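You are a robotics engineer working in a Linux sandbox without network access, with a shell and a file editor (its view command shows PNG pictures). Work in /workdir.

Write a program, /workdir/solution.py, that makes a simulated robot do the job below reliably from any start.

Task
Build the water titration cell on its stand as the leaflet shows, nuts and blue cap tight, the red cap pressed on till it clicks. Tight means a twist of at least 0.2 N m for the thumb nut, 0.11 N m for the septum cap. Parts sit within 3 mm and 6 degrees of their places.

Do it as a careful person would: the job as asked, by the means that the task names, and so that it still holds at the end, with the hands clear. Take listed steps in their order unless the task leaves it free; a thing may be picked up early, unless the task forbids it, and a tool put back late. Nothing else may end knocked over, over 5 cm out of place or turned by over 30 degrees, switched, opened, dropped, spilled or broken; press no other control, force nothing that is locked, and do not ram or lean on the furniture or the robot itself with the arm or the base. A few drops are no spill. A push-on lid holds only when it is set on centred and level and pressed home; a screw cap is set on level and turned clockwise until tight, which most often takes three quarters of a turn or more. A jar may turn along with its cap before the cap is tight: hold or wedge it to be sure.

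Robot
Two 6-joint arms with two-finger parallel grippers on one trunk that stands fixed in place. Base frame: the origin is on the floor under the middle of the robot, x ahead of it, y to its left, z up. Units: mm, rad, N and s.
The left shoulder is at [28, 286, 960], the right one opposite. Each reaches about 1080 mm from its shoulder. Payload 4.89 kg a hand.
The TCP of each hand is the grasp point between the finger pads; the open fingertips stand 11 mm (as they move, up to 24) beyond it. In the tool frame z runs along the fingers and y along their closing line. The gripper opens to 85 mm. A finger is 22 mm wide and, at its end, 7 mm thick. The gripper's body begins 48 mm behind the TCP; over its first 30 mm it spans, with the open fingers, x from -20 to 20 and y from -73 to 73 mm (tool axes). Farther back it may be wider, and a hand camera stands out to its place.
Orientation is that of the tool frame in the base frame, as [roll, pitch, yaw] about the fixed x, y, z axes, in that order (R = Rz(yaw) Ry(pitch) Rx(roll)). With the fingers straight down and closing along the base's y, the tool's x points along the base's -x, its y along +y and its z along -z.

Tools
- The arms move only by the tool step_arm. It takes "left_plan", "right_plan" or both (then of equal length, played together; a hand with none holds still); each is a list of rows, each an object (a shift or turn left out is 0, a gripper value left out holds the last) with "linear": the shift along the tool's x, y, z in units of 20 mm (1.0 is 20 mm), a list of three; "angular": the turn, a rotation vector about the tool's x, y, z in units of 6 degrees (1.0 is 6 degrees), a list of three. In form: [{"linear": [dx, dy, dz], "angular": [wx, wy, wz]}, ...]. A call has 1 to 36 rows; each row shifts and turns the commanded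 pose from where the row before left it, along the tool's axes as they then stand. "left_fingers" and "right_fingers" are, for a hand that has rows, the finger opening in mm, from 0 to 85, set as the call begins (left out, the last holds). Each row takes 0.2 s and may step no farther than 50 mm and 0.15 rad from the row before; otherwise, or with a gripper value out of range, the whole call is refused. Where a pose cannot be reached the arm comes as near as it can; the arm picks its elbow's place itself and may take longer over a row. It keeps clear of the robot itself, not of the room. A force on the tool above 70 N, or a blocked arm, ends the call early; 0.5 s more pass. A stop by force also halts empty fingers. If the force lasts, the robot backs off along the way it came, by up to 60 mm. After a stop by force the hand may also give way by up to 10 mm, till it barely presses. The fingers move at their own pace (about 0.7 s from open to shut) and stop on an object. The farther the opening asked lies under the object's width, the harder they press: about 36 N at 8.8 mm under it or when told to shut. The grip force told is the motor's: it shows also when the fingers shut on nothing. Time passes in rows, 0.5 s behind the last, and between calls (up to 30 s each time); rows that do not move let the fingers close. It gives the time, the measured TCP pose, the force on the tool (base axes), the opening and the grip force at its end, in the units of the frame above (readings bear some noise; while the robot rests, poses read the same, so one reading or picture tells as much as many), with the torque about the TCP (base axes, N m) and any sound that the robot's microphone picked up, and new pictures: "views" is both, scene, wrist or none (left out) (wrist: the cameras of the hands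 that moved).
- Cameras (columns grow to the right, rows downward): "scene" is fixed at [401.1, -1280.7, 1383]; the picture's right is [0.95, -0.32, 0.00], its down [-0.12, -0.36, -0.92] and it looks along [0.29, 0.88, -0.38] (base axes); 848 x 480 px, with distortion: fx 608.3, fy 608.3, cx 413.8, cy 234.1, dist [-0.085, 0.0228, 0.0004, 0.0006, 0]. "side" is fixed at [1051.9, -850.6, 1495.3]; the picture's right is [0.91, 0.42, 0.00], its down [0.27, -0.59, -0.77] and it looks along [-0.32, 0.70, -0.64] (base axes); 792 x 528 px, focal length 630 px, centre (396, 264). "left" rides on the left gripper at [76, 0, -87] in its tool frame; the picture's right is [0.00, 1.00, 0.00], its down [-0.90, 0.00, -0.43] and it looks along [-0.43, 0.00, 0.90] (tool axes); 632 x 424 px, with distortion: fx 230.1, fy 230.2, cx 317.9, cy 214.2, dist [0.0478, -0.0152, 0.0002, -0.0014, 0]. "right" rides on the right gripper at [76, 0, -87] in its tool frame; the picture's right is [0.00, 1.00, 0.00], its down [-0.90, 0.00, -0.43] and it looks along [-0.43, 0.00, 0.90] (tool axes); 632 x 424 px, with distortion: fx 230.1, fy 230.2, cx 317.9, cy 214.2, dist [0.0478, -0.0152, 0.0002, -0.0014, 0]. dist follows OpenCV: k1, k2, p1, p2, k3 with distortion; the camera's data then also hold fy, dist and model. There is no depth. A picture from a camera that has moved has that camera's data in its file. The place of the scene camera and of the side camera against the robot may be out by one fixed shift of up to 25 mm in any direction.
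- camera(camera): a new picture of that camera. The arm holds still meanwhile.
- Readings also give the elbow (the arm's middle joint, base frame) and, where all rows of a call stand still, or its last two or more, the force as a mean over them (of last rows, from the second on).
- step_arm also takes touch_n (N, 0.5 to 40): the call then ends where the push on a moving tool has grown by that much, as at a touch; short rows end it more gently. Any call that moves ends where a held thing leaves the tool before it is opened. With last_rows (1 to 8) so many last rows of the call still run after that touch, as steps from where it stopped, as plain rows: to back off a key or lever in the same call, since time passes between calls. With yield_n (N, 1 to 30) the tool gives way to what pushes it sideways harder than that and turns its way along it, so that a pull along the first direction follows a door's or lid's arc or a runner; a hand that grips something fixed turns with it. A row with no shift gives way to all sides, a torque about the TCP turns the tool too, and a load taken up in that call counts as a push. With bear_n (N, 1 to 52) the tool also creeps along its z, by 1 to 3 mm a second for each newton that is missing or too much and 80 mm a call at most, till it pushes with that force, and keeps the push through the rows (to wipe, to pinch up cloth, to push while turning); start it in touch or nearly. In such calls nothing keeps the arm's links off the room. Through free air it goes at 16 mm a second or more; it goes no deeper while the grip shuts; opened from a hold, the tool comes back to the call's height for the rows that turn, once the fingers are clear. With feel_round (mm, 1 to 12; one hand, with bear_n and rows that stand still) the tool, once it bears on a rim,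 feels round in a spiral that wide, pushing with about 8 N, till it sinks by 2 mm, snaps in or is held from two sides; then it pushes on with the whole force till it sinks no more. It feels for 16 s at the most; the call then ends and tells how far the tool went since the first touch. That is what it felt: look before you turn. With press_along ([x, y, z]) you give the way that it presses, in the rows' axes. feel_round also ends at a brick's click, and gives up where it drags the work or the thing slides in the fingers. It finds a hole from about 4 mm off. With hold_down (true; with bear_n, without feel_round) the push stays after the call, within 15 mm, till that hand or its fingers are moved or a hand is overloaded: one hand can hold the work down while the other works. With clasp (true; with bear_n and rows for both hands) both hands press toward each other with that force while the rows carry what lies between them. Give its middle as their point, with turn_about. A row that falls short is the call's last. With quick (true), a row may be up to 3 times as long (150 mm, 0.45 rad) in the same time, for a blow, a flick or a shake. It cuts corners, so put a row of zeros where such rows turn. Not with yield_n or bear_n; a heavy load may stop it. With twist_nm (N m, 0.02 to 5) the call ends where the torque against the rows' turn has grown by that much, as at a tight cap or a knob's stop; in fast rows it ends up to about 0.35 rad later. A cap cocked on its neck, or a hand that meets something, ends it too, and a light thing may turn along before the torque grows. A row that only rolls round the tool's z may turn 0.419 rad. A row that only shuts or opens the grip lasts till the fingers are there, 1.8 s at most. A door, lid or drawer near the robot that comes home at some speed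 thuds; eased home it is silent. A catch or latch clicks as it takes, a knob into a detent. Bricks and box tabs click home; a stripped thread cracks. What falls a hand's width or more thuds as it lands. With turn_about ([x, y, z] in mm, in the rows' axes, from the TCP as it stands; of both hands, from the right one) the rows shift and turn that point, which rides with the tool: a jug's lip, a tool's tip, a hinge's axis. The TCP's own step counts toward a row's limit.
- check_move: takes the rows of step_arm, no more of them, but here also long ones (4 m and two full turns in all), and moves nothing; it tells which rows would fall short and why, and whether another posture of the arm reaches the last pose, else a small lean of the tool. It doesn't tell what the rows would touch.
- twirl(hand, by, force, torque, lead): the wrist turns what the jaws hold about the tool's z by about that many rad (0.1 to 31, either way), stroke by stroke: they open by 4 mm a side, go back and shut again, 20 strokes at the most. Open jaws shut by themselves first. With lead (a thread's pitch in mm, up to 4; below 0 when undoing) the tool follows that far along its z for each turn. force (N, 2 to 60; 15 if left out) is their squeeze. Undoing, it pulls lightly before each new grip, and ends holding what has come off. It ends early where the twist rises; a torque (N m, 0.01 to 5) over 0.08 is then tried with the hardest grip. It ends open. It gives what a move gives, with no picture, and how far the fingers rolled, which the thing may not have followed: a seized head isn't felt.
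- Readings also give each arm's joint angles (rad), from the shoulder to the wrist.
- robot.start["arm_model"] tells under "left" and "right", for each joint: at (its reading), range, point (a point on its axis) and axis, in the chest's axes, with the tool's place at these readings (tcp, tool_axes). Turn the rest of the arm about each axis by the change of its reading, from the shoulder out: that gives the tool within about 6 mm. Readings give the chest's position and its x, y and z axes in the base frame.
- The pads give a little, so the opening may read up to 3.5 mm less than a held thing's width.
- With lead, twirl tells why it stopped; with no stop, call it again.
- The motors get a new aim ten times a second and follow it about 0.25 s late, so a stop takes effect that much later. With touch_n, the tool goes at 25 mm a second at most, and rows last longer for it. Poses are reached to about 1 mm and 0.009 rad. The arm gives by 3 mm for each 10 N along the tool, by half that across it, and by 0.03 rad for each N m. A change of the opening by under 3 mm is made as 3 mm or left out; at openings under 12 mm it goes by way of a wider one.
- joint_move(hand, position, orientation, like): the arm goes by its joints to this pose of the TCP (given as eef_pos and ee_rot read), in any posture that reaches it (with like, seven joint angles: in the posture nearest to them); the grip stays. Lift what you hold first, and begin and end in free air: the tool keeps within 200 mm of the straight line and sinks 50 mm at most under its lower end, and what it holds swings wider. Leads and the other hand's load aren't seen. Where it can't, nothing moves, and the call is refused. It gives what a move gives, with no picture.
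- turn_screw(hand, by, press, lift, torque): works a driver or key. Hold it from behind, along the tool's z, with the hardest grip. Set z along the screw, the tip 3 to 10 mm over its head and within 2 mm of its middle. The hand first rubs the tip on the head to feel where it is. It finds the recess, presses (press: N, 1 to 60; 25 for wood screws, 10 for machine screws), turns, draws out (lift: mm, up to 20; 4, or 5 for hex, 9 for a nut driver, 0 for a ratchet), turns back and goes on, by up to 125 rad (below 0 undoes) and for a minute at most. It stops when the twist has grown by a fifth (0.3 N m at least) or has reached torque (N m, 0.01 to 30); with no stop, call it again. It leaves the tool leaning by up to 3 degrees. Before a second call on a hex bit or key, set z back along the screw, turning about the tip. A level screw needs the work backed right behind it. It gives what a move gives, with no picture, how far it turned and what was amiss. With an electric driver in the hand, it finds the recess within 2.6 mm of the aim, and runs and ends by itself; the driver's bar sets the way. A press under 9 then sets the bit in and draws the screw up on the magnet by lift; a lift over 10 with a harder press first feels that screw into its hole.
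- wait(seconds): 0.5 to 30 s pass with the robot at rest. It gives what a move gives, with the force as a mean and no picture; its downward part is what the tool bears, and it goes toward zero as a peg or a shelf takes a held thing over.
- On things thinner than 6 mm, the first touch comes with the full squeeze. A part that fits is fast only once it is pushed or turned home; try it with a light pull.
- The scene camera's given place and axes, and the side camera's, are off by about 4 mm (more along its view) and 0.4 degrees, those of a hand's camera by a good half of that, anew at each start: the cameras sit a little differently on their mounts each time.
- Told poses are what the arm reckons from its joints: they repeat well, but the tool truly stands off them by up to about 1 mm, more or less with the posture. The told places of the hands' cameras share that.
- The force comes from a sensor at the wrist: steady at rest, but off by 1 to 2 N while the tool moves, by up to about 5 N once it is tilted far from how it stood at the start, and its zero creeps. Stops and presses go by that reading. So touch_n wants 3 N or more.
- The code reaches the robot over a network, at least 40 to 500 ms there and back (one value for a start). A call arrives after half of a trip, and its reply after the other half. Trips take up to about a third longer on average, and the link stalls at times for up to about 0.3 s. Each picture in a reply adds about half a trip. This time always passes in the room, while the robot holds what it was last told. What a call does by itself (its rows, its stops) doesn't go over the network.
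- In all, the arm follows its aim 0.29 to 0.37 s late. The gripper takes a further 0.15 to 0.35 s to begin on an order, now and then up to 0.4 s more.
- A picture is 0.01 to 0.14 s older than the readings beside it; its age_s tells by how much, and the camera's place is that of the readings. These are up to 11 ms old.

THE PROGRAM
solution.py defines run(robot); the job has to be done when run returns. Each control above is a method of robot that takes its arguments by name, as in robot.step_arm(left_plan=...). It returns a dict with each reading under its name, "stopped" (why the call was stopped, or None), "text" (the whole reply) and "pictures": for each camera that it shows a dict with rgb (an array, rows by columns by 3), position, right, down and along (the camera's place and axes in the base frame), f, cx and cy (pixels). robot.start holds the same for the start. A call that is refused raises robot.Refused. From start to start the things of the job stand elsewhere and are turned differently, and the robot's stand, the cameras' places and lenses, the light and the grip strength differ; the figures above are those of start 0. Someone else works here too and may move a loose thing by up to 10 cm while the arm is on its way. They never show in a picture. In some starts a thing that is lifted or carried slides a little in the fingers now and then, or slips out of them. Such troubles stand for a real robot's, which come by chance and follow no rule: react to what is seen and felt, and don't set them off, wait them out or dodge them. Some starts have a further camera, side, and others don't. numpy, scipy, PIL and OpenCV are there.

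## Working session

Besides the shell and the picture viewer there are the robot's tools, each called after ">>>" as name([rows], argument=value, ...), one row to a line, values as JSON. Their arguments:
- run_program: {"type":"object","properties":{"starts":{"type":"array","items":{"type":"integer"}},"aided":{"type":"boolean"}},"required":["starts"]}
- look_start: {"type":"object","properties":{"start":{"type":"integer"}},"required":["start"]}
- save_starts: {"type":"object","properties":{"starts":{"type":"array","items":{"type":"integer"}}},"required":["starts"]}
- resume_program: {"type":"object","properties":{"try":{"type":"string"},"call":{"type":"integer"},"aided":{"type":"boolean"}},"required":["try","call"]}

Start 0 reads:
time_s: 0.0
left_eef_pos: [594.0, 154.7, 1038.2]
left_ee_rot: [-3.14, 0.002, -3.141]
left_wrist_force: [0.0, 0.0, 0.0]
left_torque: [0.0, 0.0, 0.0]
left_grip_width: 85.3
left_grip_force: 0.0
left_joint angles: [0.234, 0.237, 0.0, 1.573, 1.812, 1.569, 0.234]
left_elbow: [156.1, 390.0, 1372.9]
right_eef_pos: [571.0, -368.6, 1050.3]
right_ee_rot: [-3.14, 0.002, 3.141]
right_wrist_force: [0.0, 0.0, 0.0]
right_torque: [0.0, 0.0, 0.0]
right_grip_width: 85.3
right_grip_force: 0.1
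right_joint angles: [-0.162, 0.033, 0.0, 1.777, 1.812, 1.573, -0.162]
right_elbow: [75.0, -415.1, 1385.1]
chest position: [0.1, -0.1, 960.0]
chest axes: [[1.0, 0.0, 0.0], [0.0, 1.0, 0.0], [0.0, 0.0, 1.0]]
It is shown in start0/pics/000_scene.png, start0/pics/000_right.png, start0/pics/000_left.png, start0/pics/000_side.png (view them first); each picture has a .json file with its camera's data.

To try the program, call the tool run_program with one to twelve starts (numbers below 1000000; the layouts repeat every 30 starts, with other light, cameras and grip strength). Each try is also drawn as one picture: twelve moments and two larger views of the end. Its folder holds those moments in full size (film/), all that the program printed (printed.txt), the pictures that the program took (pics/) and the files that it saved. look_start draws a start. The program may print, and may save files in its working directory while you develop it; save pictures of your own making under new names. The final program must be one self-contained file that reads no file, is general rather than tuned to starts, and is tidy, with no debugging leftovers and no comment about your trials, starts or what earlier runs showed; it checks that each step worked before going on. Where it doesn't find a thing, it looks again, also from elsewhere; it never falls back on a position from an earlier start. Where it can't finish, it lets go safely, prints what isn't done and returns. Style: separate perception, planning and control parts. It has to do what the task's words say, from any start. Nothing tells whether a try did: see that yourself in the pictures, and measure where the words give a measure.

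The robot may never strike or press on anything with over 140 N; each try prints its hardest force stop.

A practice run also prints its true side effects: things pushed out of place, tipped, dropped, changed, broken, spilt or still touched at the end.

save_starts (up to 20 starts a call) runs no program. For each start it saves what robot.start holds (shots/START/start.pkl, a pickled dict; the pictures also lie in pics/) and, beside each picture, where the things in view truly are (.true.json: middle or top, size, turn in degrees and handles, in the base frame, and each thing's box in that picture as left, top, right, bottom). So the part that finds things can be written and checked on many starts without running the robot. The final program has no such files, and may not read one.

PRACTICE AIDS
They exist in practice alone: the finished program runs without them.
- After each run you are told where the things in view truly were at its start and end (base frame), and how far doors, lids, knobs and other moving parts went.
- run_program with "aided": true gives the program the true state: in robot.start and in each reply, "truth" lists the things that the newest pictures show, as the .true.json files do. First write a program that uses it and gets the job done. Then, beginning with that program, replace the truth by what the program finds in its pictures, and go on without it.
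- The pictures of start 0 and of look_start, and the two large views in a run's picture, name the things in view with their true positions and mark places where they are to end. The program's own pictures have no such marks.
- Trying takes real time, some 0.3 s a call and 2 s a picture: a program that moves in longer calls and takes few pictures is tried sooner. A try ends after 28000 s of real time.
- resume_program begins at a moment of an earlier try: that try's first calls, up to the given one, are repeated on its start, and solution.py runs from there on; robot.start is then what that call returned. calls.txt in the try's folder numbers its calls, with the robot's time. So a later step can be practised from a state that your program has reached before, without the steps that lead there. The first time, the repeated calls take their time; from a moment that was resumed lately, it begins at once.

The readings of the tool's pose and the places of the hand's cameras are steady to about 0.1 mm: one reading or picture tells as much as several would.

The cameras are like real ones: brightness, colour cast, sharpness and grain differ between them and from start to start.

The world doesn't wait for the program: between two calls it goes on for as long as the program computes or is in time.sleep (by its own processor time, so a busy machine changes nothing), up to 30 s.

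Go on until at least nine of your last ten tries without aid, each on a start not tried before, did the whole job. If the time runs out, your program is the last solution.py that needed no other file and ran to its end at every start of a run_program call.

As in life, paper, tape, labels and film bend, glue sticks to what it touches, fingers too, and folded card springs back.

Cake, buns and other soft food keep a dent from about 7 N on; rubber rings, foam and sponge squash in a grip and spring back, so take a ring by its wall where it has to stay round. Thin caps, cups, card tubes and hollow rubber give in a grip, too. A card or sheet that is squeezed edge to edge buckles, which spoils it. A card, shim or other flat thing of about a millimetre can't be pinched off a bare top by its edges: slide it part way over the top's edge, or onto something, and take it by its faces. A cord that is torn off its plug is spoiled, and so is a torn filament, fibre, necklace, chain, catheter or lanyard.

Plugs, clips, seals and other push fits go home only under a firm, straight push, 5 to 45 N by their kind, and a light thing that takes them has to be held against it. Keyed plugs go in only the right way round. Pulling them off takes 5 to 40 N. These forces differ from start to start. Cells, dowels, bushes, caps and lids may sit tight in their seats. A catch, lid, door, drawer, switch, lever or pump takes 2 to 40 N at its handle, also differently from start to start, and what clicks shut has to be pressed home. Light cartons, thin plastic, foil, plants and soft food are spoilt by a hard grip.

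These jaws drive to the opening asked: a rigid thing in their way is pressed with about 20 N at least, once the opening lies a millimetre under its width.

```bash
cd /workdir; ls -laR . | head -60; cat start0/pics/*.json | head -150
```

```text
.:
total 16
drwxr-xr-x  4 agent agent 4096 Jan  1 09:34 .
drwxr-xr-x 22 root  root  4096 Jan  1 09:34 ..
drwxr-xr-x  2 agent agent 4096 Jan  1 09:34 pics
drwxr-xr-x  3 agent agent 4096 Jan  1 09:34 start0

./pics:
total 8
drwxr-xr-x 2 agent agent 4096 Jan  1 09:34 .
drwxr-xr-x 4 agent agent 4096 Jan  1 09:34 ..

./start0:
total 12
drwxr-xr-x 3 agent agent 4096 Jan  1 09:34 .
drwxr-xr-x 4 agent agent 4096 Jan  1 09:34 ..
drwxr-xr-x 2 agent agent 4096 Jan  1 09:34 pics

./start0/pics:
total 1976
drwxr-xr-x 2 agent agent   4096 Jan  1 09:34 .
drwxr-xr-x 3 agent agent   4096 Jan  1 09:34 ..
-rw-r--r-- 1 agent agent    271 Jan  1  1970 000_left.json
-rw-r--r-- 1 agent agent 303353 Jan  1  1970 000_left.png
-rw-r--r-- 1 agent agent    274 Jan  1  1970 000_right.json
-rw-r--r-- 1 agent agent 422954 Jan  1  1970 000_right.png
-rw-r--r-- 1 agent agent    274 Jan  1  1970 000_scene.json
-rw-r--r-- 1 agent agent 601401 Jan  1  1970 000_scene.png
-rw-r--r-- 1 agent agent    196 Jan  1  1970 000_side.json
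-rw-r--r-- 1 agent agent 661218 Jan  1  1970 000_side.png
{"position": [518.7, 156.1, 1125.4], "right": [-0.0004, 1.0, -0.0002], "down": [0.9029, 0.0004, 0.4299], "along": [0.4299, -0.0, -0.9029], "f": 230.1, "cx": 317.9, "cy": 214.2, "fy": 230.2, "dist": [0.0478, -0.0152, 0.0002, -0.0014, 0], "model": "radial", "age_s": 0.028}{"position": [495.3, -367.7, 1135.4], "right": [0.0005, 1.0, -0.0012], "down": [0.9027, 0.0001, 0.4303], "along": [0.4303, -0.0013, -0.9027], "f": 230.1, "cx": 317.9, "cy": 214.2, "fy": 230.2, "dist": [0.0478, -0.0152, 0.0002, -0.0014, 0], "model": "radial", "age_s": 0.035}{"position": [401.1, -1280.7, 1383.0], "right": [0.9488, -0.3158, 0.0], "down": [-0.1209, -0.3633, -0.9238], "along": [0.2917, 0.8765, -0.3829], "f": 608.3, "cx": 413.8, "cy": 234.1, "fy": 608.3, "dist": [-0.085, 0.0228, 0.0004, 0.0006, 0], "model": "radial", "age_s": 0.05}{"position": [1051.9, -850.6, 1495.3], "right": [0.9097, 0.4153, 0.0], "down": [0.2672, -0.5852, -0.7656], "along": [-0.318, 0.6965, -0.6433], "f": 630.1, "cx": 396.0, "cy": 264.0, "age_s": 0.041}
```

View /workdir/start0/pics/000_scene.png

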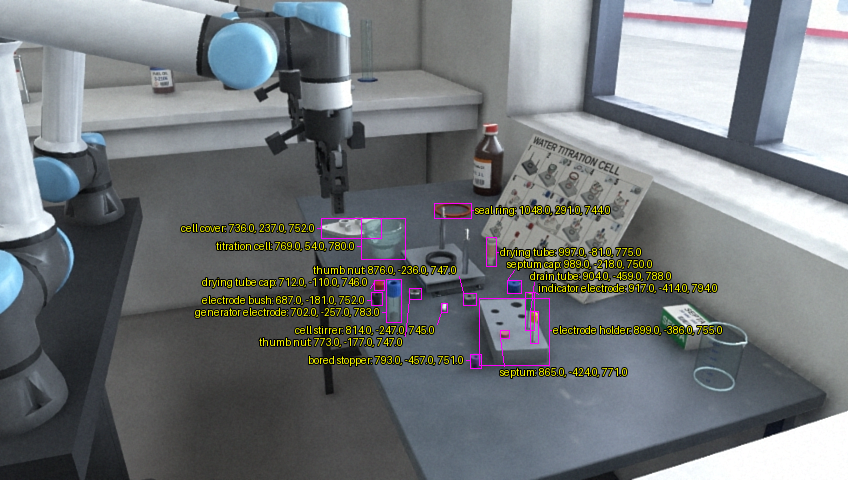

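View /workdir/start0/pics/000_right.png

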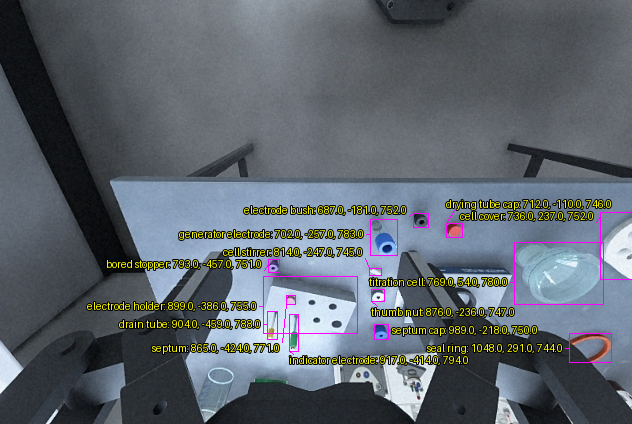

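View /workdir/start0/pics/000_left.png

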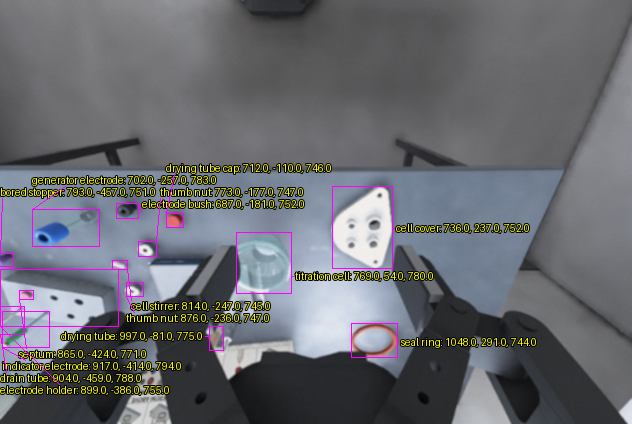

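View /workdir/start0/pics/000_side.png

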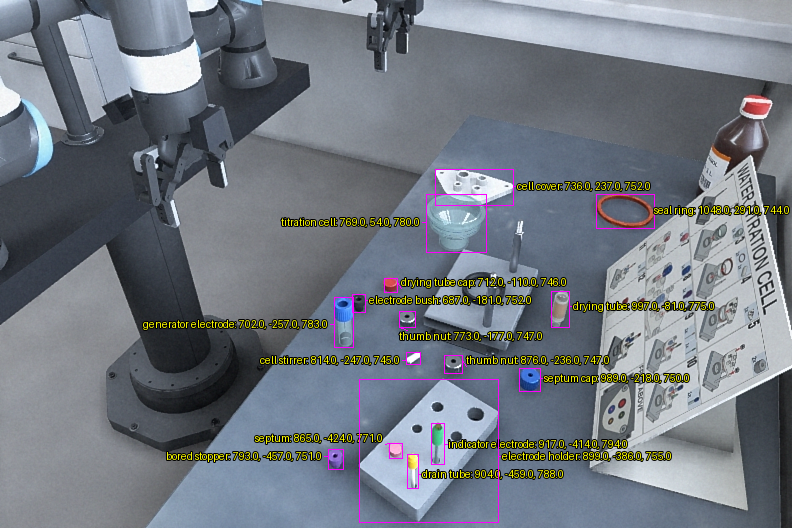

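>>> save_starts(starts=[0,1,2,3,4,5,6,7,8,9,10,11,12,13,14,15,16,17,18,19])

```text
shots/0: start.pkl, pics/000_scene.true.json, pics/000_right.true.json, pics/000_left.true.json, pics/000_side.true.json
shots/1: start.pkl, pics/000_scene.true.json, pics/000_right.true.json, pics/000_left.true.json, pics/000_side.true.json
shots/2: start.pkl, pics/000_scene.true.json, pics/000_right.true.json, pics/000_left.true.json, pics/000_side.true.json
shots/3: start.pkl, pics/000_scene.true.json, pics/000_right.true.json, pics/000_left.true.json, pics/000_side.true.json
shots/4: start.pkl, pics/000_scene.true.json, pics/000_right.true.json, pics/000_left.true.json, pics/000_side.true.json
shots/5: start.pkl, pics/000_scene.true.json, pics/000_right.true.json, pics/000_left.true.json, pics/000_side.true.json
shots/6: start.pkl, pics/000_scene.true.json, pics/000_right.true.json, pics/000_left.true.json, pics/000_side.true.json
shots/7: start.pkl, pics/000_scene.true.json, pics/000_right.true.json, pics/000_left.true.json, pics/000_side.true.json
shots/8: start.pkl, pics/000_scene.true.json, pics/000_right.true.json, pics/000_left.true.json, pics/000_side.true.json
shots/9: start.pkl, pics/000_scene.true.json, pics/000_right.true.json, pics/000_left.true.json, pics/000_side.true.json
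shots/10: start.pkl, pics/000_scene.true.json, pics/000_right.true.json, pics/000_left.true.json, pics/000_side.true.json
shots/11: start.pkl, pics/000_scene.true.json, pics/000_right.true.json, pics/000_left.true.json, pics/000_side.true.json
shots/12: start.pkl, pics/000_scene.true.json, pics/000_right.true.json, pics/000_left.true.json, pics/000_side.true.json
shots/13: start.pkl, pics/000_scene.true.json, pics/000_right.true.json, pics/000_left.true.json, pics/000_side.true.json
shots/14: start.pkl, pics/000_scene.true.json, pics/000_right.true.json, pics/000_left.true.json, pics/000_side.true.json
shots/15: start.pkl, pics/000_scene.true.json, pics/000_right.true.json, pics/000_left.true.json, pics/000_side.true.json
shots/16: start.pkl, pics/000_scene.true.json, pics/000_right.true.json, pics/000_left.true.json, pics/000_side.true.json
shots/17: start.pkl, pics/000_scene.true.json, pics/000_right.true.json, pics/000_left.true.json, pics/000_side.true.json
shots/18: start.pkl, pics/000_scene.true.json, pics/000_right.true.json, pics/000_left.true.json, pics/000_side.true.json
shots/19: start.pkl, pics/000_scene.true.json, pics/000_right.true.json, pics/000_left.true.json, pics/000_side.true.json
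```

```bash
cd /workdir; ls -R shots | head -40; nproc; free -g; python3 -c "import sys, cv2, scipy, numpy; print(sys.version, cv2.__version__, scipy.__version__, numpy.__version__)"; pip list 2>/dev/null
```

```text
shots:
0
1
10
11
12
13
14
15
16
17
18
19
2
3
4
5
6
7
8
9

shots/0:
pics
start.pkl

shots/0/pics:
000_left.json
000_left.png
000_left.true.json
000_right.json
000_right.png
000_right.true.json
000_scene.json
000_scene.png
000_scene.true.json
000_side.json
000_side.png
000_side.true.json

2
               total        used        free      shared  buff/cache   available
Mem:               3           0           3           0           0           3
Swap:              0           0           0
3.13.15 (main, Aug  5 2026, 12:25:43) [GCC 15.3.0] 4.12.0 1.16.1 2.3.5
```

>>> save_starts(starts=[20,21,22,23,24,25,26,27,28,29])

```text
shots/20: start.pkl, pics/000_scene.true.json, pics/000_right.true.json, pics/000_left.true.json, pics/000_side.true.json
shots/21: start.pkl, pics/000_scene.true.json, pics/000_right.true.json, pics/000_left.true.json, pics/000_side.true.json
shots/22: start.pkl, pics/000_scene.true.json, pics/000_right.true.json, pics/000_left.true.json, pics/000_side.true.json
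shots/23: start.pkl, pics/000_scene.true.json, pics/000_right.true.json, pics/000_left.true.json, pics/000_side.true.json
shots/24: start.pkl, pics/000_scene.true.json, pics/000_right.true.json, pics/000_left.true.json, pics/000_side.true.json
shots/25: start.pkl, pics/000_scene.true.json, pics/000_right.true.json, pics/000_left.true.json, pics/000_side.true.json
shots/26: start.pkl, pics/000_scene.true.json, pics/000_right.true.json, pics/000_left.true.json, pics/000_side.true.json
shots/27: start.pkl, pics/000_scene.true.json, pics/000_right.true.json, pics/000_left.true.json, pics/000_side.true.json
shots/28: start.pkl, pics/000_scene.true.json, pics/000_right.true.json, pics/000_left.true.json, pics/000_side.true.json
shots/29: start.pkl, pics/000_scene.true.json, pics/000_right.true.json, pics/000_left.true.json, pics/000_side.true.json
```

```bash
cd /workdir; cat shots/0/pics/000_side.true.json; echo; python3 -c "
import pickle
d=pickle.load(open('shots/0/start.pkl','rb'))
for k,v in d.items():
    if k=='pictures':
        for c,p in v.items(): print(c,{kk:(vv if kk!='rgb' else vv.shape) for kk,vv in p.items()})
    else: print(k,repr(v))
"
```

```text
{"time_s": 0.0, "things": [{"name": "titration cell", "centre": [769.0, 54.0, 780.0], "size": [108.0, 108.0, 81.0], "yaw": 117.0, "tilt": 0, "foot_top_z": [740.0, 821.0], "box": [426, 194, 486, 252]}, {"name": "cell stirrer", "centre": [814.0, -247.0, 745.0], "size": [25.0, 9.0, 9.0], "yaw": -116.0, "tilt": 0, "foot_top_z": [740.0, 749.0], "box": [406, 352, 420, 364]}, {"name": "seal ring", "centre": [1048.0, 291.0, 744.0], "size": [110.0, 110.0, 8.0], "yaw": 91.0, "tilt": 0, "foot_top_z": [740.0, 748.0], "box": [596, 194, 654, 228]}, {"name": "cell cover", "centre": [736.0, 237.0, 752.0], "size": [172.0, 112.0,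 24.0], "yaw": 3.0, "tilt": 0, "foot_top_z": [740.0, 764.0], "box": [435, 169, 513, 205]}, {"name": "septum", "centre": [865.0, -424.0, 771.0], "size": [17.0, 17.0, 14.0], "yaw": -105.0, "tilt": 0, "foot_top_z": [764.0, 778.0], "box": [389, 443, 402, 458]}, {"name": "electrode bush", "centre": [687.0, -181.0, 752.0], "size": [22.0, 22.0, 24.0], "yaw": -177.0, "tilt": 0, "foot_top_z": [740.0, 764.0], "box": [352, 294, 365, 312]}, {"name": "bored stopper", "centre": [793.0, -457.0, 751.0], "size": [19.0, 19.0, 22.0], "yaw": 2.0, "tilt": 0, "foot_top_z": [740.0, 762.0], "box": [328, 449, 343, 469]}, {"name": "indicator electrode", "centre": [917.0, -414.0, 794.0], "size": [14.0, 14.0, 101.0], "yaw": -105.0, "tilt": 0, "foot_top_z": [744.0, 845.0], "box": [431, 423, 444, 464]}, {"name": "drain tube", "centre": [904.0, -459.0, 788.0], "size": [12.0, 12.0, 88.0], "yaw": -105.0, "tilt": 2, "foot_top_z": [744.0, 832.0], "box": [407, 454, 418, 488]}, {"name": "generator electrode", "centre": [702.0, -257.0, 783.0], "size": [28.0, 28.0, 86.0], "yaw": 89.0, "tilt": 0, "foot_top_z": [740.0, 826.0], "box": [334, 297, 353, 347]}, {"name": "drying tube", "centre": [997.0, -81.0, 775.0], "size": [22.0, 22.0, 70.0], "yaw": -42.0, "tilt": 0, "foot_top_z": [740.0, 810.0], "box": [551, 291, 569, 327]}, {"name": "thumb nut", "centre": [876.0, -236.0, 747.0], "size": [26.0, 26.0, 15.0], "yaw": 155.0, "tilt": 0, "foot_top_z": [740.0, 755.0], "box": [444, 355, 462, 373]}, {"name": "thumb nut", "centre": [773.0, -177.0, 747.0], "size": [26.0, 26.0, 15.0], "yaw": 141.0, "tilt": 0, "foot_top_z": [740.0, 755.0], "box": [399, 311, 415, 327]}, {"name": "septum cap", "centre": [989.0, -218.0, 750.0], "size": [28.0, 28.0, 20.0], "yaw": -38.0, "tilt": 0, "foot_top_z": [740.0, 759.0], "box": [519, 368, 540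, 391]}, {"name": "drying tube cap", "centre": [712.0, -110.0, 746.0], "size": [23.0, 23.0, 13.0], "yaw": 175.0, "tilt": 0, "foot_top_z": [740.0, 753.0], "box": [384, 278, 397, 292]}, {"name": "electrode holder", "centre": [899.0, -386.0, 755.0], "size": [184.0, 96.0, 30.0], "yaw": -105.0, "tilt": 0, "foot_top_z": [740.0, 770.0], "box": [359, 379, 498, 522]}]}
stopped None
text 'time_s: 0.0\nleft_eef_pos: [594.0, 154.7, 1038.2]\nleft_ee_rot: [-3.14, 0.002, -3.141]\nleft_wrist_force: [0.0, 0.0, 0.0]\nleft_torque: [0.0, 0.0, 0.0]\nleft_grip_width: 85.3\nleft_grip_force: 0.0\nleft_joint angles: [0.234, 0.237, 0.0, 1.573, 1.812, 1.569, 0.234]\nleft_elbow: [156.1, 390.0, 1372.9]\nright_eef_pos: [571.0, -368.6, 1050.3]\nright_ee_rot: [-3.14, 0.002, 3.141]\nright_wrist_force: [0.0, 0.0, 0.0]\nright_torque: [0.0, 0.0, 0.0]\nright_grip_width: 85.3\nright_grip_force: 0.1\nright_joint angles: [-0.162, 0.033, 0.0, 1.777, 1.812, 1.573, -0.162]\nright_elbow: [75.0, -415.1, 1385.1]\nchest position: [0.1, -0.1, 960.0]\nchest axes: [[1.0, 0.0, 0.0], [0.0, 1.0, 0.0], [0.0, 0.0, 1.0]]'
time_s 0.0
left_eef_pos [594.0, 154.7, 1038.2]
left_ee_rot [-3.14, 0.002, -3.141]
left_wrist_force [0.0, 0.0, 0.0]
left_torque [0.0, 0.0, 0.0]
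left_grip_width 85.3
left_grip_force 0.0
left_joint angles [0.234, 0.237, 0.0, 1.573, 1.812, 1.569, 0.234]
left_elbow [156.1, 390.0, 1372.9]
right_eef_pos [571.0, -368.6, 1050.3]
right_ee_rot [-3.14, 0.002, 3.141]
right_wrist_force [0.0, 0.0, 0.0]
right_torque [0.0, 0.0, 0.0]
right_grip_width 85.3
right_grip_force 0.1
right_joint angles [-0.162, 0.033, 0.0, 1.777, 1.812, 1.573, -0.162]
right_elbow [75.0, -415.1, 1385.1]
chest position [0.1, -0.1, 960.0]
chest axes [[1.0, 0.0, 0.0], [0.0, 1.0, 0.0], [0.0, 0.0, 1.0]]
scene {'position': array([  401.1, -1280.7,  1383. ]), 'right': array([ 0.9488, -0.3158,  0.    ]), 'down': array([-0.1209, -0.3633, -0.9238]), 'along': array([ 0.2917,  0.8765, -0.3829]), 'f': 608.3, 'cx': 413.8, 'cy': 234.1, 'fy': 608.3, 'dist': array([-0.085 ,  0.0228,  0.0004,  0.0006,  0.    ]), 'model': 'radial', 'age_s': 0.05, 'rgb': (480, 848, 3)}
right {'position': array([ 495.3, -367.7, 1135.4]), 'right': array([ 5.0e-04,  1.0e+00, -1.2e-03]), 'down': array([9.027e-01, 1.000e-04, 4.303e-01]), 'along': array([ 0.4303, -0.0013, -0.9027]), 'f': 230.1, 'cx': 317.9, 'cy': 214.2, 'fy': 230.2, 'dist': array([ 0.0478, -0.0152,  0.0002, -0.0014,  0.    ]), 'model': 'radial', 'age_s': 0.035, 'rgb': (424, 632, 3)}
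left {'position': array([ 518.7,  156.1, 1125.4]), 'right': array([-4.e-04,  1.e+00, -2.e-04]), 'down': array([9.029e-01, 4.000e-04, 4.299e-01]), 'along': array([ 0.4299, -0.    , -0.9029]), 'f': 230.1, 'cx': 317.9, 'cy': 214.2, 'fy': 230.2, 'dist': array([ 0.0478, -0.0152,  0.0002, -0.0014,  0.    ]), 'model': 'radial', 'age_s': 0.028, 'rgb': (424, 632, 3)}
side {'position': array([1051.9, -850.6, 1495.3]), 'right': array([0.9097, 0.4153, 0.    ]), 'down': array([ 0.2672, -0.5852, -0.7656]), 'along': array([-0.318 ,  0.6965, -0.6433]), 'f': 630.1, 'cx': 396.0, 'cy': 264.0, 'age_s': 0.041, 'rgb': (528, 792, 3)}
arm_model {'left': {'at': [0.2337, 0.23719, 0.0, 1.57289, 1.8113, 1.56975, 0.23387], 'range': [[-2.96706, 2.96706], [-1.65806, 1.95477], [0.0, 0.0], [0.03491, 2.86234], [-1.15192, 4.76475], [-2.96706, 2.96706], [-3.05433, 3.05433]], 'point': [[60.0, 420.0, 0.0], [28.1, 285.7, 0.0], [28.1, 285.7, 0.0], [155.5, 390.1, 413.1], [526.0, 301.9, 320.2], [496.6, 178.3, 320.2], [594.0, 155.1, 220.3]], 'axis': [[0.0, 0.0, -1.0], [0.2315, 0.9728, 0.0], [0.0, 0.0, 0.0], [0.2315, 0.9728, 0.0], [-0.2315, -0.9728, 0.0], [0.9728, -0.2315, 0.0011], [-0.0009, 0.0012, 1.0]], 'slides': [False, False, False, False, False, False, False], 'tcp': [594.1, 154.9, 78.3], 'tool_axes': [[-1.0, -0.0002, -0.0009], [-0.0002, 1.0, -0.0012], [0.0009, -0.0012, -1.0]]}, 'right': {'at': [-0.16301, 0.03368, 0.0, 1.77605, 1.812, 1.57272, -0.16232], 'range': [[-2.96706, 2.96706], [-1.65806, 1.95477], [0.0, 0.0], [0.03491, 2.86234], [-1.15192, 4.76475], [-2.96706, 2.96706], [-3.05433, 3.05433]], 'point': [[60.0, -420.0, 0.0], [82.4, -283.8, 0.0], [82.4, -283.8, 0.0], [75.3, -415.4, 424.8], [451.1, -477.2, 331.9], [471.7, -351.9, 331.9], [570.6, -368.3, 232.2]], 'axis': [[0.0, 0.0, 1.0], [0.1622, 0.9868,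 0.0], [0.0, 0.0, 0.0], [0.1622, 0.9868, 0.0], [-0.1622, -0.9868, 0.0], [-0.9868, 0.1622, -0.0022], [0.0019, -0.0022, -1.0]], 'slides': [False, False, False, False, False, False, False], 'tcp': [570.8, -368.6, 90.1], 'tool_axes': [[-1.0, 0.0007, -0.0019], [0.0007, 1.0, -0.0022], [0.0019, -0.0022, -1.0]]}}
```

```bash
cd /workdir; mkdir -p w; python3 -c "
import pickle,cv2,numpy as np,json,glob
ims=[]
for s in range(30):
    d=pickle.load(open(f'shots/{s}/start.pkl','rb'))
    print(s,list(d['pictures']),d['left_eef_pos'],d['right_eef_pos'],d['chest position'],[(c,p['rgb'].shape[:2],p['f']) for c,p in d['pictures'].items()])
for k in range(5):
    rows=[]
    for s in range(k*6,k*6+6):
        d=pickle.load(open(f'shots/{s}/start.pkl','rb'))
        im=d['pictures']['scene']['rgb'][:,:,::-1].copy()
        im=cv2.resize(im,(848,480))
        cv2.putText(im,str(s),(10,30),0,1,(0,255,255),2)
        rows.append(im)
    cv2.imwrite(f'w/scene{k}.png',np.vstack([np.hstack(rows[i:i+2]) for i in (0,2,4)]))
"
```

```text
0 ['scene', 'right', 'left', 'side'] [594.0, 154.7, 1038.2] [571.0, -368.6, 1050.3] [0.1, -0.1, 960.0] [('scene', (480, 848), 608.3), ('right', (424, 632), 230.1), ('left', (424, 632), 230.1), ('side', (528, 792), 630.1)]
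1 ['scene', 'right', 'left', 'side'] [530.6, 180.5, 1057.8] [517.4, -215.9, 1069.9] [-0.1, 0.1, 960.0] [('scene', (480, 848), 544.3), ('right', (424, 632), 230.1), ('left', (424, 632), 230.1), ('side', (528, 792), 591.2)]
2 ['scene', 'right', 'left', 'side'] [597.1, 192.3, 1138.9] [616.7, -262.7, 1134.7] [-0.0, -0.0, 959.9] [('scene', (480, 848), 608.3), ('right', (424, 632), 230.1), ('left', (424, 632), 230.1), ('side', (528, 792), 650.7)]
3 ['scene', 'right', 'left', 'side'] [529.5, 184.0, 1081.0] [581.9, -247.9, 1137.1] [0.0, -0.2, 959.8] [('scene', (480, 848), 566.2), ('right', (424, 632), 230.1), ('left', (424, 632), 230.1), ('side', (528, 792), 649.2)]
4 ['scene', 'right', 'left', 'side'] [553.1, 88.9, 1050.5] [459.1, -320.3, 1125.8] [0.0, 0.0, 960.0] [('scene', (480, 848), 569.5), ('right', (424, 632), 230.1), ('left', (424, 632), 230.1), ('side', (528, 792), 630.3)]
5 ['scene', 'right', 'left', 'side'] [545.2, 130.3, 1130.6] [546.1, -330.8, 1064.7] [0.1, -0.1, 959.9] [('scene', (480, 848), 557.6), ('right', (424, 632), 230.1), ('left', (424, 632), 230.1), ('side', (528, 792), 582.7)]
6 ['scene', 'right', 'left', 'side'] [585.5, 320.3, 1091.7] [532.7, -174.0, 1065.9] [-0.0, 0.1, 960.3] [('scene', (480, 848), 608.3), ('right', (424, 632), 230.1), ('left', (424, 632), 230.1), ('side', (528, 792), 725.3)]
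7 ['scene', 'right', 'left', 'side'] [602.1, 143.5, 1057.1] [672.2, -377.2, 1068.2] [-0.1, -0.0, 960.1] [('scene', (480, 848), 568.6), ('right', (424, 632), 230.1), ('left', (424, 632), 230.1), ('side', (528, 792), 725.3)]
8 ['scene', 'right', 'left', 'side'] [615.5, 252.1, 1079.7] [543.3, -135.9, 1091.9] [0.2, 0.2, 960.1] [('scene', (480, 848), 608.3), ('right', (424, 632), 230.1), ('left', (424, 632), 230.1), ('side', (528, 792), 725.3)]
9 ['scene', 'right', 'left', 'side'] [605.5, 244.7, 1102.5] [545.9, -282.7, 1141.7] [0.2, -0.1, 960.0] [('scene', (480, 848), 608.3), ('right', (424, 632), 230.1), ('left', (424, 632), 230.1), ('side', (528, 792), 725.3)]
10 ['scene', 'right', 'left', 'side'] [591.0, 223.3, 1058.8] [568.3, -254.0, 1108.3] [0.0, 0.1, 960.0] [('scene', (480, 848), 543.1), ('right', (424, 632), 230.1), ('left', (424, 632), 230.1), ('side', (528, 792), 725.3)]
11 ['scene', 'right', 'left', 'side'] [672.8, 354.8, 1055.4] [660.4, -295.8, 1043.6] [0.1, -0.0, 960.1] [('scene', (480, 848), 559.0), ('right', (424, 632), 230.1), ('left', (424, 632), 230.1), ('side', (528, 792), 725.3)]
12 ['scene', 'right', 'left', 'side'] [663.9, 220.2, 1062.8] [591.1, -240.1, 1072.5] [0.0, -0.0, 959.6] [('scene', (480, 848), 578.7), ('right', (424, 632), 230.1), ('left', (424, 632), 230.1), ('side', (528, 792), 616.3)]
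13 ['scene', 'right', 'left', 'side'] [530.3, 183.7, 1119.6] [528.3, -186.1, 1108.0] [0.2, 0.0, 960.0] [('scene', (480, 848), 582.1), ('right', (424, 632), 230.1), ('left', (424, 632), 230.1), ('side', (528, 792), 556.9)]
14 ['scene', 'right', 'left', 'side'] [520.9, 207.5, 1075.4] [531.9, -177.0, 1084.1] [0.1, -0.1, 960.0] [('scene', (480, 848), 608.3), ('right', (424, 632), 230.1), ('left', (424, 632), 230.1), ('side', (528, 792), 725.3)]
15 ['scene', 'right', 'left', 'side'] [527.6, 190.0, 1043.5] [520.2, -209.2, 1081.5] [-0.1, 0.1, 959.8] [('scene', (480, 848), 608.3), ('right', (424, 632), 230.1), ('left', (424, 632), 230.1), ('side', (528, 792), 629.1)]
16 ['scene', 'right', 'left', 'side'] [533.0, 173.2, 1041.1] [521.7, -204.6, 1125.3] [0.0, 0.1, 959.9] [('scene', (480, 848), 608.3), ('right', (424, 632), 230.1), ('left', (424, 632), 230.1), ('side', (528, 792), 725.3)]
17 ['scene', 'right', 'left', 'side'] [551.5, 102.4, 1063.9] [502.1, -248.6, 1096.6] [-0.0, 0.1, 960.0] [('scene', (480, 848), 576.7), ('right', (424, 632), 230.1), ('left', (424, 632), 230.1), ('side', (528, 792), 725.3)]
18 ['scene', 'right', 'left', 'side'] [548.6, 115.4, 1069.8] [696.7, -328.0, 1037.7] [0.0, -0.0, 960.0] [('scene', (480, 848), 592.2), ('right', (424, 632), 230.1), ('left', (424, 632), 230.1), ('side', (528, 792), 623.4)]
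19 ['scene', 'right', 'left', 'side'] [671.1, 349.4, 1050.4] [522.4, -201.1, 1095.3] [0.1, -0.1, 960.0] [('scene', (480, 848), 608.3), ('right', (424, 632), 230.1), ('left', (424, 632), 230.1), ('side', (528, 792), 725.3)]
20 ['scene', 'right', 'left', 'side'] [659.2, 411.6, 1057.8] [548.0, -116.8, 1093.3] [-0.1, 0.2, 960.2] [('scene', (480, 848), 608.3), ('right', (424, 632), 230.1), ('left', (424, 632), 230.1), ('side', (528, 792), 601.3)]
21 ['scene', 'right', 'left', 'side'] [554.0, 83.0, 1088.4] [501.4, -319.6, 1121.2] [-0.2, -0.0, 960.0] [('scene', (480, 848), 591.6), ('right', (424, 632), 230.1), ('left', (424, 632), 230.1), ('side', (528, 792), 599.9)]
22 ['scene', 'right', 'left', 'side'] [515.1, 221.3, 1071.9] [572.2, -278.5, 1044.1] [0.1, -0.1, 960.0] [('scene', (480, 848), 608.3), ('right', (424, 632), 230.1), ('left', (424, 632), 230.1), ('side', (528, 792), 725.3)]
23 ['scene', 'right', 'left', 'side'] [532.7, 176.0, 1073.9] [582.8, -296.4, 1062.0] [-0.1, 0.1, 959.9] [('scene', (480, 848), 511.8), ('right', (424, 632), 230.1), ('left', (424, 632), 230.1), ('side', (528, 792), 562.1)]
24 ['scene', 'right', 'left', 'side'] [510.9, 231.1, 1091.6] [664.1, -292.5, 1061.2] [0.1, -0.0, 960.0] [('scene', (480, 848), 528.7), ('right', (424, 632), 230.1), ('left', (424, 632), 230.1), ('side', (528, 792), 725.3)]
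25 ['scene', 'right', 'left', 'side'] [464.9, -93.5, 1039.0] [208.1, -910.9, 1066.3] [0.1, 0.0, 959.9] [('scene', (480, 848), 608.3), ('right', (424, 632), 230.1), ('left', (424, 632), 230.1), ('side', (528, 792), 618.7)]
26 ['scene', 'right', 'left', 'side'] [520.6, 399.7, 1084.7] [538.2, -155.2, 1040.6] [-0.0, 0.0, 959.9] [('scene', (480, 848), 556.7), ('right', (424, 632), 230.1), ('left', (424, 632), 230.1), ('side', (528, 792), 689.5)]
27 ['scene', 'right', 'left', 'side'] [540.3, 149.4, 1138.3] [603.4, -372.9, 1066.0] [-0.1, 0.2, 960.0] [('scene', (480, 848), 608.3), ('right', (424, 632), 230.1), ('left', (424, 632), 230.1), ('side', (528, 792), 540.3)]
28 ['scene', 'right', 'left', 'side'] [542.9, 139.5, 1088.4] [625.8, -348.5, 1138.0] [-0.0, -0.2, 960.0] [('scene', (480, 848), 608.3), ('right', (424, 632), 230.1), ('left', (424, 632), 230.1), ('side', (528, 792), 558.8)]
29 ['scene', 'right', 'left', 'side'] [554.2, 83.7, 1070.6] [668.4, -374.0, 1054.4] [0.1, -0.2, 959.8] [('scene', (480, 848), 608.3), ('right', (424, 632), 230.1), ('left', (424, 632), 230.1), ('side', (528, 792), 645.8)]
```

View /workdir/w/scene0.png

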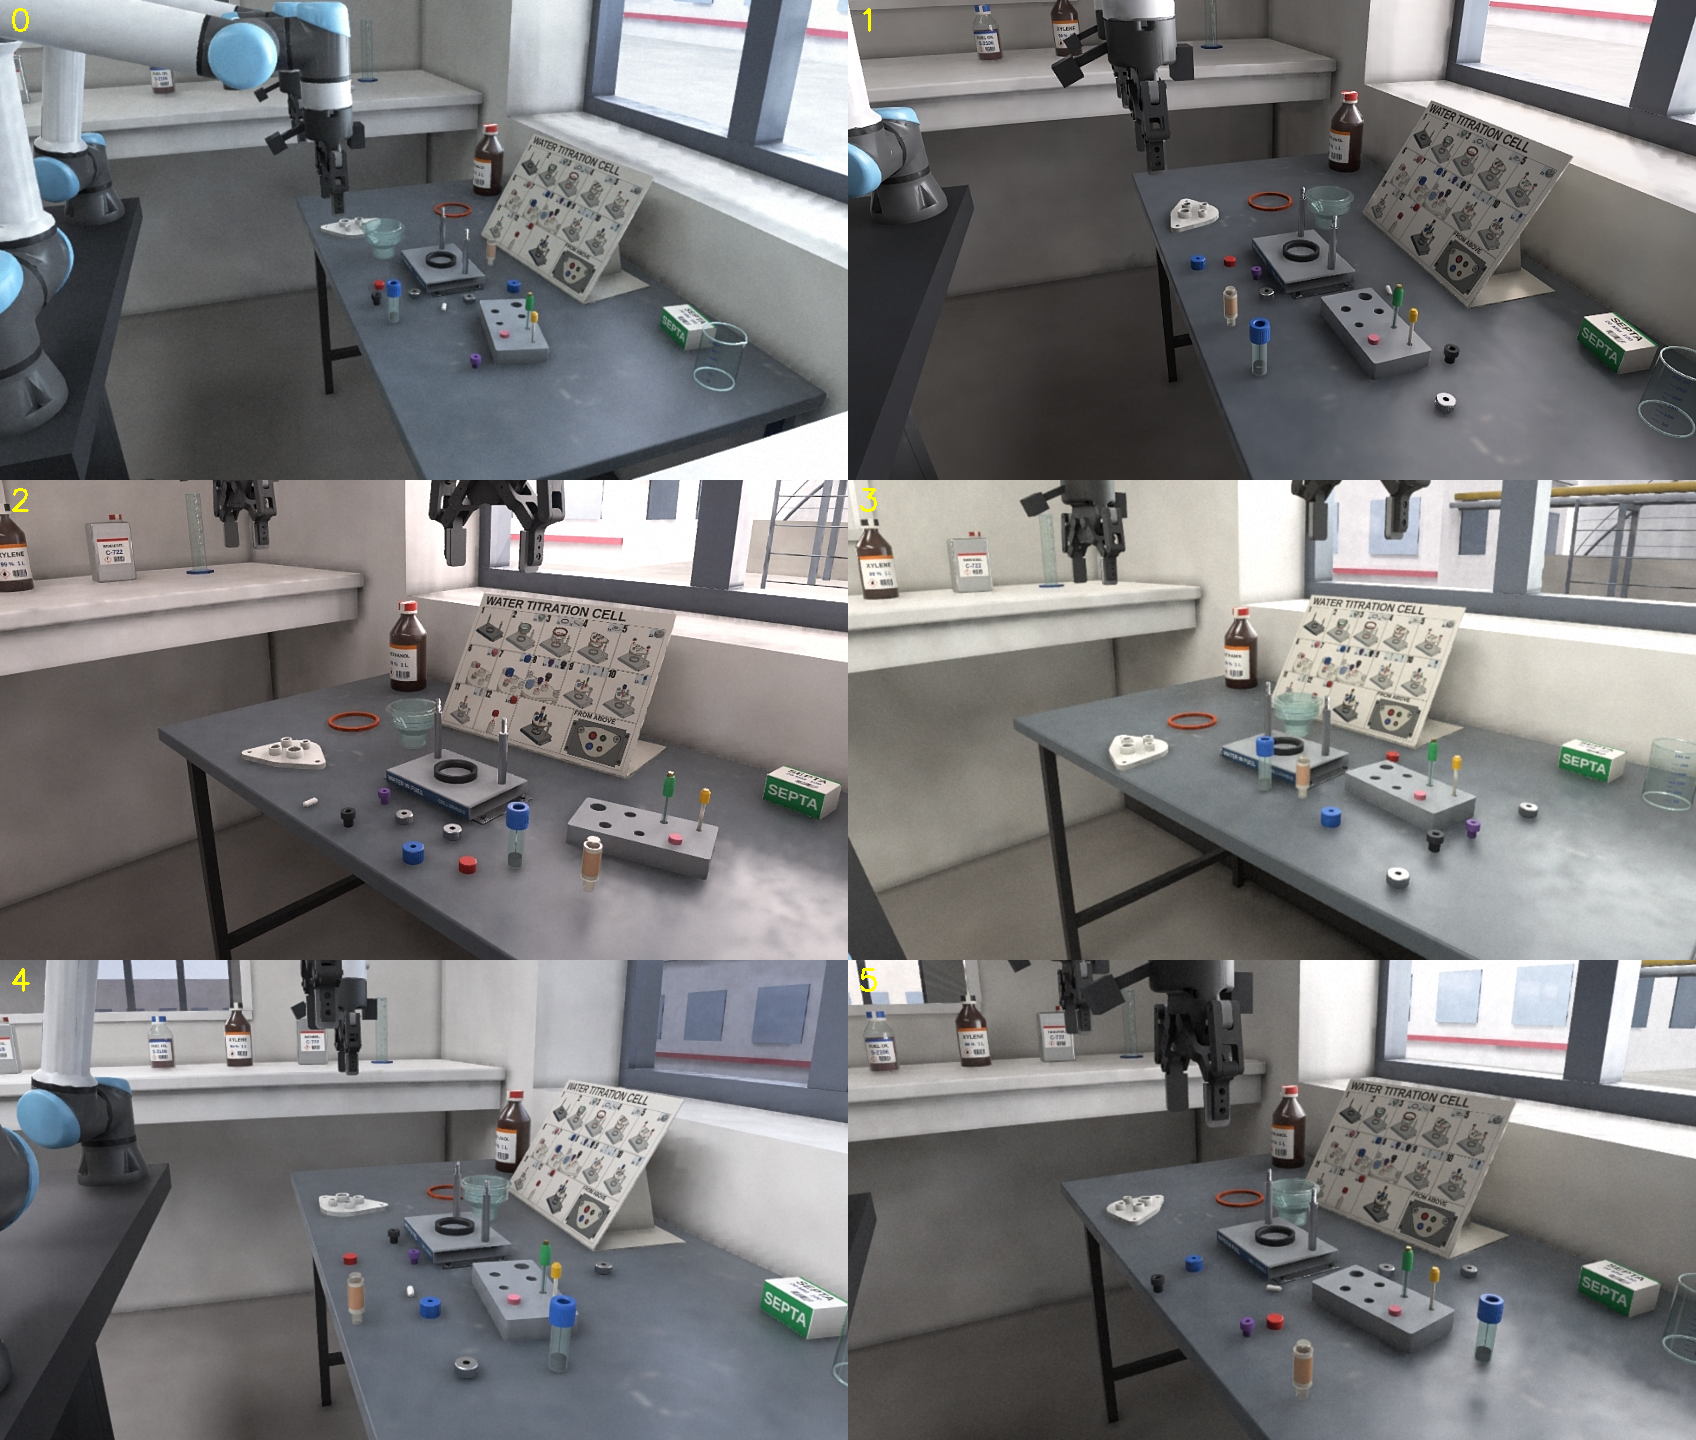

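```bash
cd /workdir; cat > w/truth.py <<'E'
import json,glob,numpy as np
def truth(s):
    out={}
    for c in ('scene','side','left','right'):
        try: t=json.load(open(f'/workdir/shots/{s}/pics/000_{c}.true.json'))
        except Exception: continue
        for th in t['things']:
            k=(th['name'],tuple(th['centre']))
            out[k]=th
    return list(out.values())
E
python3 -c "
import sys; sys.path.insert(0,'w')
from truth import *
import collections
D=collections.defaultdict(list)
for s in range(30):
    T=truth(s)
    print(s,len(T),end='; ')
    for t in T: D[t['name']].append((s,t))
print()
for n,l in D.items():
    c=np.array([t['centre'] for s,t in l]); sz=np.array([t['size'] for s,t in l]); y=np.array([t['yaw'] for s,t in l]); f=np.array([t['foot_top_z'] for s,t in l]); ti=[t['tilt'] for s,t in l]
    print(n,len(l),'c',c.min(0),c.max(0),'size',sz.min(0),sz.max(0),'yaw',y.min(),y.max(),'foot',f.min(0),f.max(0),'tilt',max(ti), set(k for s,t in l for k in t))
for n in ('cell cover','electrode holder','titration cell','seal ring'):
    print(n,[(s,t['centre'][:2],t['yaw']) for s,t in D[n]])
"
```

```text
0 16; 1 16; 2 15; 3 15; 4 15; 5 16; 6 16; 7 16; 8 15; 9 16; 10 15; 11 16; 12 16; 13 16; 14 15; 15 16; 16 16; 17 15; 18 16; 19 16; 20 16; 21 15; 22 16; 23 16; 24 16; 25 16; 26 16; 27 16; 28 16; 29 16; 
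titration cell 30 c [ 654. -438.  780.] [965. 294. 780.] size [108. 108.  81.] [108. 108.  81.] yaw -167.0 169.0 foot [740. 821.] [740. 821.] tilt 0 {'foot_top_z', 'size', 'centre', 'tilt', 'name', 'box', 'yaw'}
cell stirrer 30 c [ 518. -642.  745.] [931. 226. 745.] size [25.  9.  9.] [25.  9.  9.] yaw -175.0 175.0 foot [740. 749.] [740. 749.] tilt 0 {'foot_top_z', 'size', 'centre', 'tilt', 'name', 'box', 'yaw'}
seal ring 30 c [ 714. -405.  744.] [1048.  499.  744.] size [110. 110.   8.] [110. 110.   8.] yaw -179.0 173.0 foot [740. 748.] [740. 748.] tilt 0 {'foot_top_z', 'size', 'centre', 'tilt', 'name', 'box', 'yaw'}
cell cover 30 c [ 564. -269.  752.] [742. 401. 752.] size [172. 112.  24.] [172. 112.  24.] yaw -179.0 159.0 foot [740. 764.] [740. 764.] tilt 0 {'foot_top_z', 'size', 'centre', 'tilt', 'name', 'box', 'yaw'}
septum 30 c [ 351. -634.  771.] [ 935. -185.  771.] size [17. 17. 14.] [17. 17. 14.] yaw -147.0 -56.0 foot [764. 778.] [764. 778.] tilt 0 {'foot_top_z', 'size', 'centre', 'tilt', 'name', 'box', 'yaw'}
electrode bush 30 c [ 321. -773.  750.] [991. 126. 752.] size [22. 22. 24.] [22. 22. 24.] yaw -177.0 178.0 foot [732. 764.] [740. 768.] tilt 180 {'foot_top_z', 'size', 'centre', 'tilt', 'name', 'box', 'yaw'}
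bored stopper 30 c [ 432. -469.  751.] [932. 101. 751.] size [19. 19. 22.] [19. 19. 22.] yaw -178.0 163.0 foot [740. 762.] [740. 762.] tilt 180 {'foot_top_z', 'size', 'centre', 'tilt', 'name', 'box', 'yaw'}
indicator electrode 30 c [ 397. -661.  794.] [ 983. -139.  794.] size [ 14.  14. 101.] [ 14.  14. 101.] yaw -147.0 -56.0 foot [744. 845.] [744. 845.] tilt 0 {'foot_top_z', 'size', 'centre', 'tilt', 'name', 'box', 'yaw'}
drain tube 30 c [ 357. -685.  788.] [ 983. -178.  788.] size [12. 12. 88.] [12. 12. 88.] yaw -147.0 -56.0 foot [744. 832.] [744. 832.] tilt 2 {'foot_top_z', 'size', 'centre', 'tilt', 'name', 'box', 'yaw'}
generator electrode 30 c [ 416. -493.  783.] [974. 173. 783.] size [28. 28. 86.] [28. 28. 86.] yaw -146.0 149.0 foot [740. 826.] [740. 826.] tilt 0 {'foot_top_z', 'size', 'centre', 'tilt', 'name', 'box', 'yaw'}
drying tube 30 c [ 495. -459.  751.] [997.  -7. 775.] size [22. 22. 70.] [22. 22. 70.] yaw -176.0 179.0 foot [736. 764.] [740. 810.] tilt 90 {'foot_top_z', 'size', 'centre', 'tilt', 'name', 'box', 'yaw'}
thumb nut 60 c [ 510. -688.  747.] [1043.  121.  747.] size [26. 26. 15.] [26. 26. 15.] yaw -175.0 179.0 foot [740. 755.] [740. 755.] tilt 0 {'foot_top_z', 'size', 'centre', 'tilt', 'name', 'box', 'yaw'}
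septum cap 30 c [ 231. -580.  750.] [989. 188. 750.] size [28. 28. 20.] [28. 28. 20.] yaw -175.0 180.0 foot [740. 759.] [740. 759.] tilt 0 {'foot_top_z', 'size', 'centre', 'tilt', 'name', 'box', 'yaw'}
drying tube cap 30 c [ 261. -706.  746.] [1019.  196.  746.] size [23. 23. 13.] [23. 23. 13.] yaw -175.0 175.0 foot [740. 753.] [740. 753.] tilt 0 {'foot_top_z', 'size', 'centre', 'tilt', 'name', 'box', 'yaw'}
electrode holder 21 c [ 634. -386.  755.] [ 899. -133.  755.] size [184.  96.  30.] [184.  96.  30.] yaw -112.0 -56.0 foot [740. 770.] [740. 770.] tilt 0 {'foot_top_z', 'size', 'centre', 'tilt', 'name', 'box', 'yaw'}
beaker 1 c [  418. -1096.   787.] [  418. -1096.   787.] size [70. 70. 95.] [70. 70. 95.] yaw -115.0 -115.0 foot [740. 835.] [740. 835.] tilt 0 {'foot_top_z', 'size', 'centre', 'tilt', 'name', 'box', 'yaw'}
cell cover [(0, [736.0, 237.0], 3.0), (1, [675.0, 315.0], 70.0), (2, [700.0, 281.0], 119.0), (3, [659.0, 304.0], 61.0), (4, [564.0, 232.0], -39.0), (5, [669.0, 313.0], -129.0), (6, [654.0, 335.0], 130.0), (7, [648.0, 90.0], 92.0), (8, [742.0, 320.0], 70.0), (9, [656.0, 356.0], 112.0), (10, [622.0, 171.0], -117.0), (11, [634.0, 244.0], -179.0), (12, [568.0, 290.0], -144.0), (13, [688.0, 264.0], -67.0), (14, [635.0, 264.0], 75.0), (15, [653.0, 297.0], 71.0), (16, [595.0, 301.0], -101.0), (17, [728.0, 334.0], -84.0), (18, [676.0, 239.0], -93.0), (19, [651.0, 396.0], -171.0), (20, [583.0, 286.0], 72.0), (21, [625.0, 326.0], -70.0), (22, [660.0, 361.0], -41.0), (23, [733.0, 82.0], 61.0), (24, [646.0, 277.0], 124.0), (25, [622.0, -269.0], 159.0), (26, [579.0, 401.0], -60.0), (27, [698.0, 290.0], 116.0), (28, [584.0, 373.0], 61.0), (29, [695.0, 274.0], 98.0)]
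electrode holder [(0, [899.0, -386.0], -105.0), (1, [835.0, -233.0], -90.0), (5, [835.0, -291.0], -83.0), (6, [741.0, -209.0], -103.0), (7, [870.0, -320.0], -112.0), (9, [765.0, -290.0], -90.0), (11, [740.0, -247.0], -86.0), (12, [808.0, -300.0], -80.0), (13, [753.0, -204.0], -96.0), (15, [797.0, -268.0], -103.0), (16, [739.0, -207.0], -84.0), (18, [849.0, -259.0], -91.0), (19, [698.0, -230.0], -85.0), (20, [813.0, -184.0], -82.0), (22, [790.0, -245.0], -90.0), (23, [850.0, -300.0], -87.0), (24, [840.0, -245.0], -90.0), (26, [634.0, -133.0], -56.0), (27, [839.0, -308.0], -87.0), (28, [819.0, -256.0], -92.0), (29, [838.0, -335.0], -94.0)]
titration cell [(0, [769.0, 54.0], 117.0), (1, [949.0, 168.0], -14.0), (2, [907.0, 165.0], -128.0), (3, [953.0, 161.0], 144.0), (4, [827.0, 87.0], 67.0), (5, [929.0, 79.0], 132.0), (6, [905.0, 217.0], -88.0), (7, [864.0, 142.0], 16.0), (8, [912.0, 288.0], 113.0), (9, [839.0, 168.0], 51.0), (10, [792.0, 223.0], -87.0), (11, [830.0, 157.0], -58.0), (12, [681.0, 70.0], -149.0), (13, [874.0, 294.0], 152.0), (14, [881.0, 219.0], 169.0), (15, [821.0, 154.0], -89.0), (16, [845.0, 133.0], -167.0), (17, [965.0, 39.0], -97.0), (18, [654.0, 54.0], 1.0), (19, [686.0, 226.0], 116.0), (20, [831.0, 270.0], -80.0), (21, [885.0, -111.0], 70.0), (22, [867.0, 201.0], -137.0), (23, [948.0, 220.0], 36.0), (24, [898.0, 175.0], 98.0), (25, [749.0, -438.0], -85.0), (26, [824.0, 259.0], 29.0), (27, [932.0, 95.0], -40.0), (28, [845.0, 137.0], 124.0), (29, [952.0, 155.0], 16.0)]
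seal ring [(0, [1048.0, 291.0], 91.0), (1, [872.0, 337.0], 33.0), (2, [898.0, 346.0], -1.0), (3, [852.0, 386.0], 130.0), (4, [821.0, 283.0], 160.0), (5, [905.0, 262.0], 78.0), (6, [974.0, 444.0], 173.0), (7, [778.0, 323.0], -45.0), (8, [970.0, 479.0], 110.0), (9, [883.0, 403.0], -168.0), (10, [818.0, 359.0], 8.0), (11, [714.0, 418.0], 125.0), (12, [788.0, 340.0], 58.0), (13, [855.0, 499.0], -90.0), (14, [822.0, 374.0], 97.0), (15, [871.0, 285.0], -88.0), (16, [774.0, 302.0], 172.0), (17, [909.0, 330.0], 132.0), (18, [908.0, 317.0], -7.0), (19, [957.0, 321.0], -159.0), (20, [838.0, 492.0], 172.0), (21, [788.0, 310.0], -175.0), (22, [971.0, 365.0], 77.0), (23, [820.0, 380.0], 105.0), (24, [824.0, 355.0], 1.0), (25, [973.0, -405.0], -41.0), (26, [802.0, 483.0], -15.0), (27, [888.0, 393.0], 19.0), (28, [777.0, 362.0], -179.0), (29, [892.0, 357.0], 168.0)]
```

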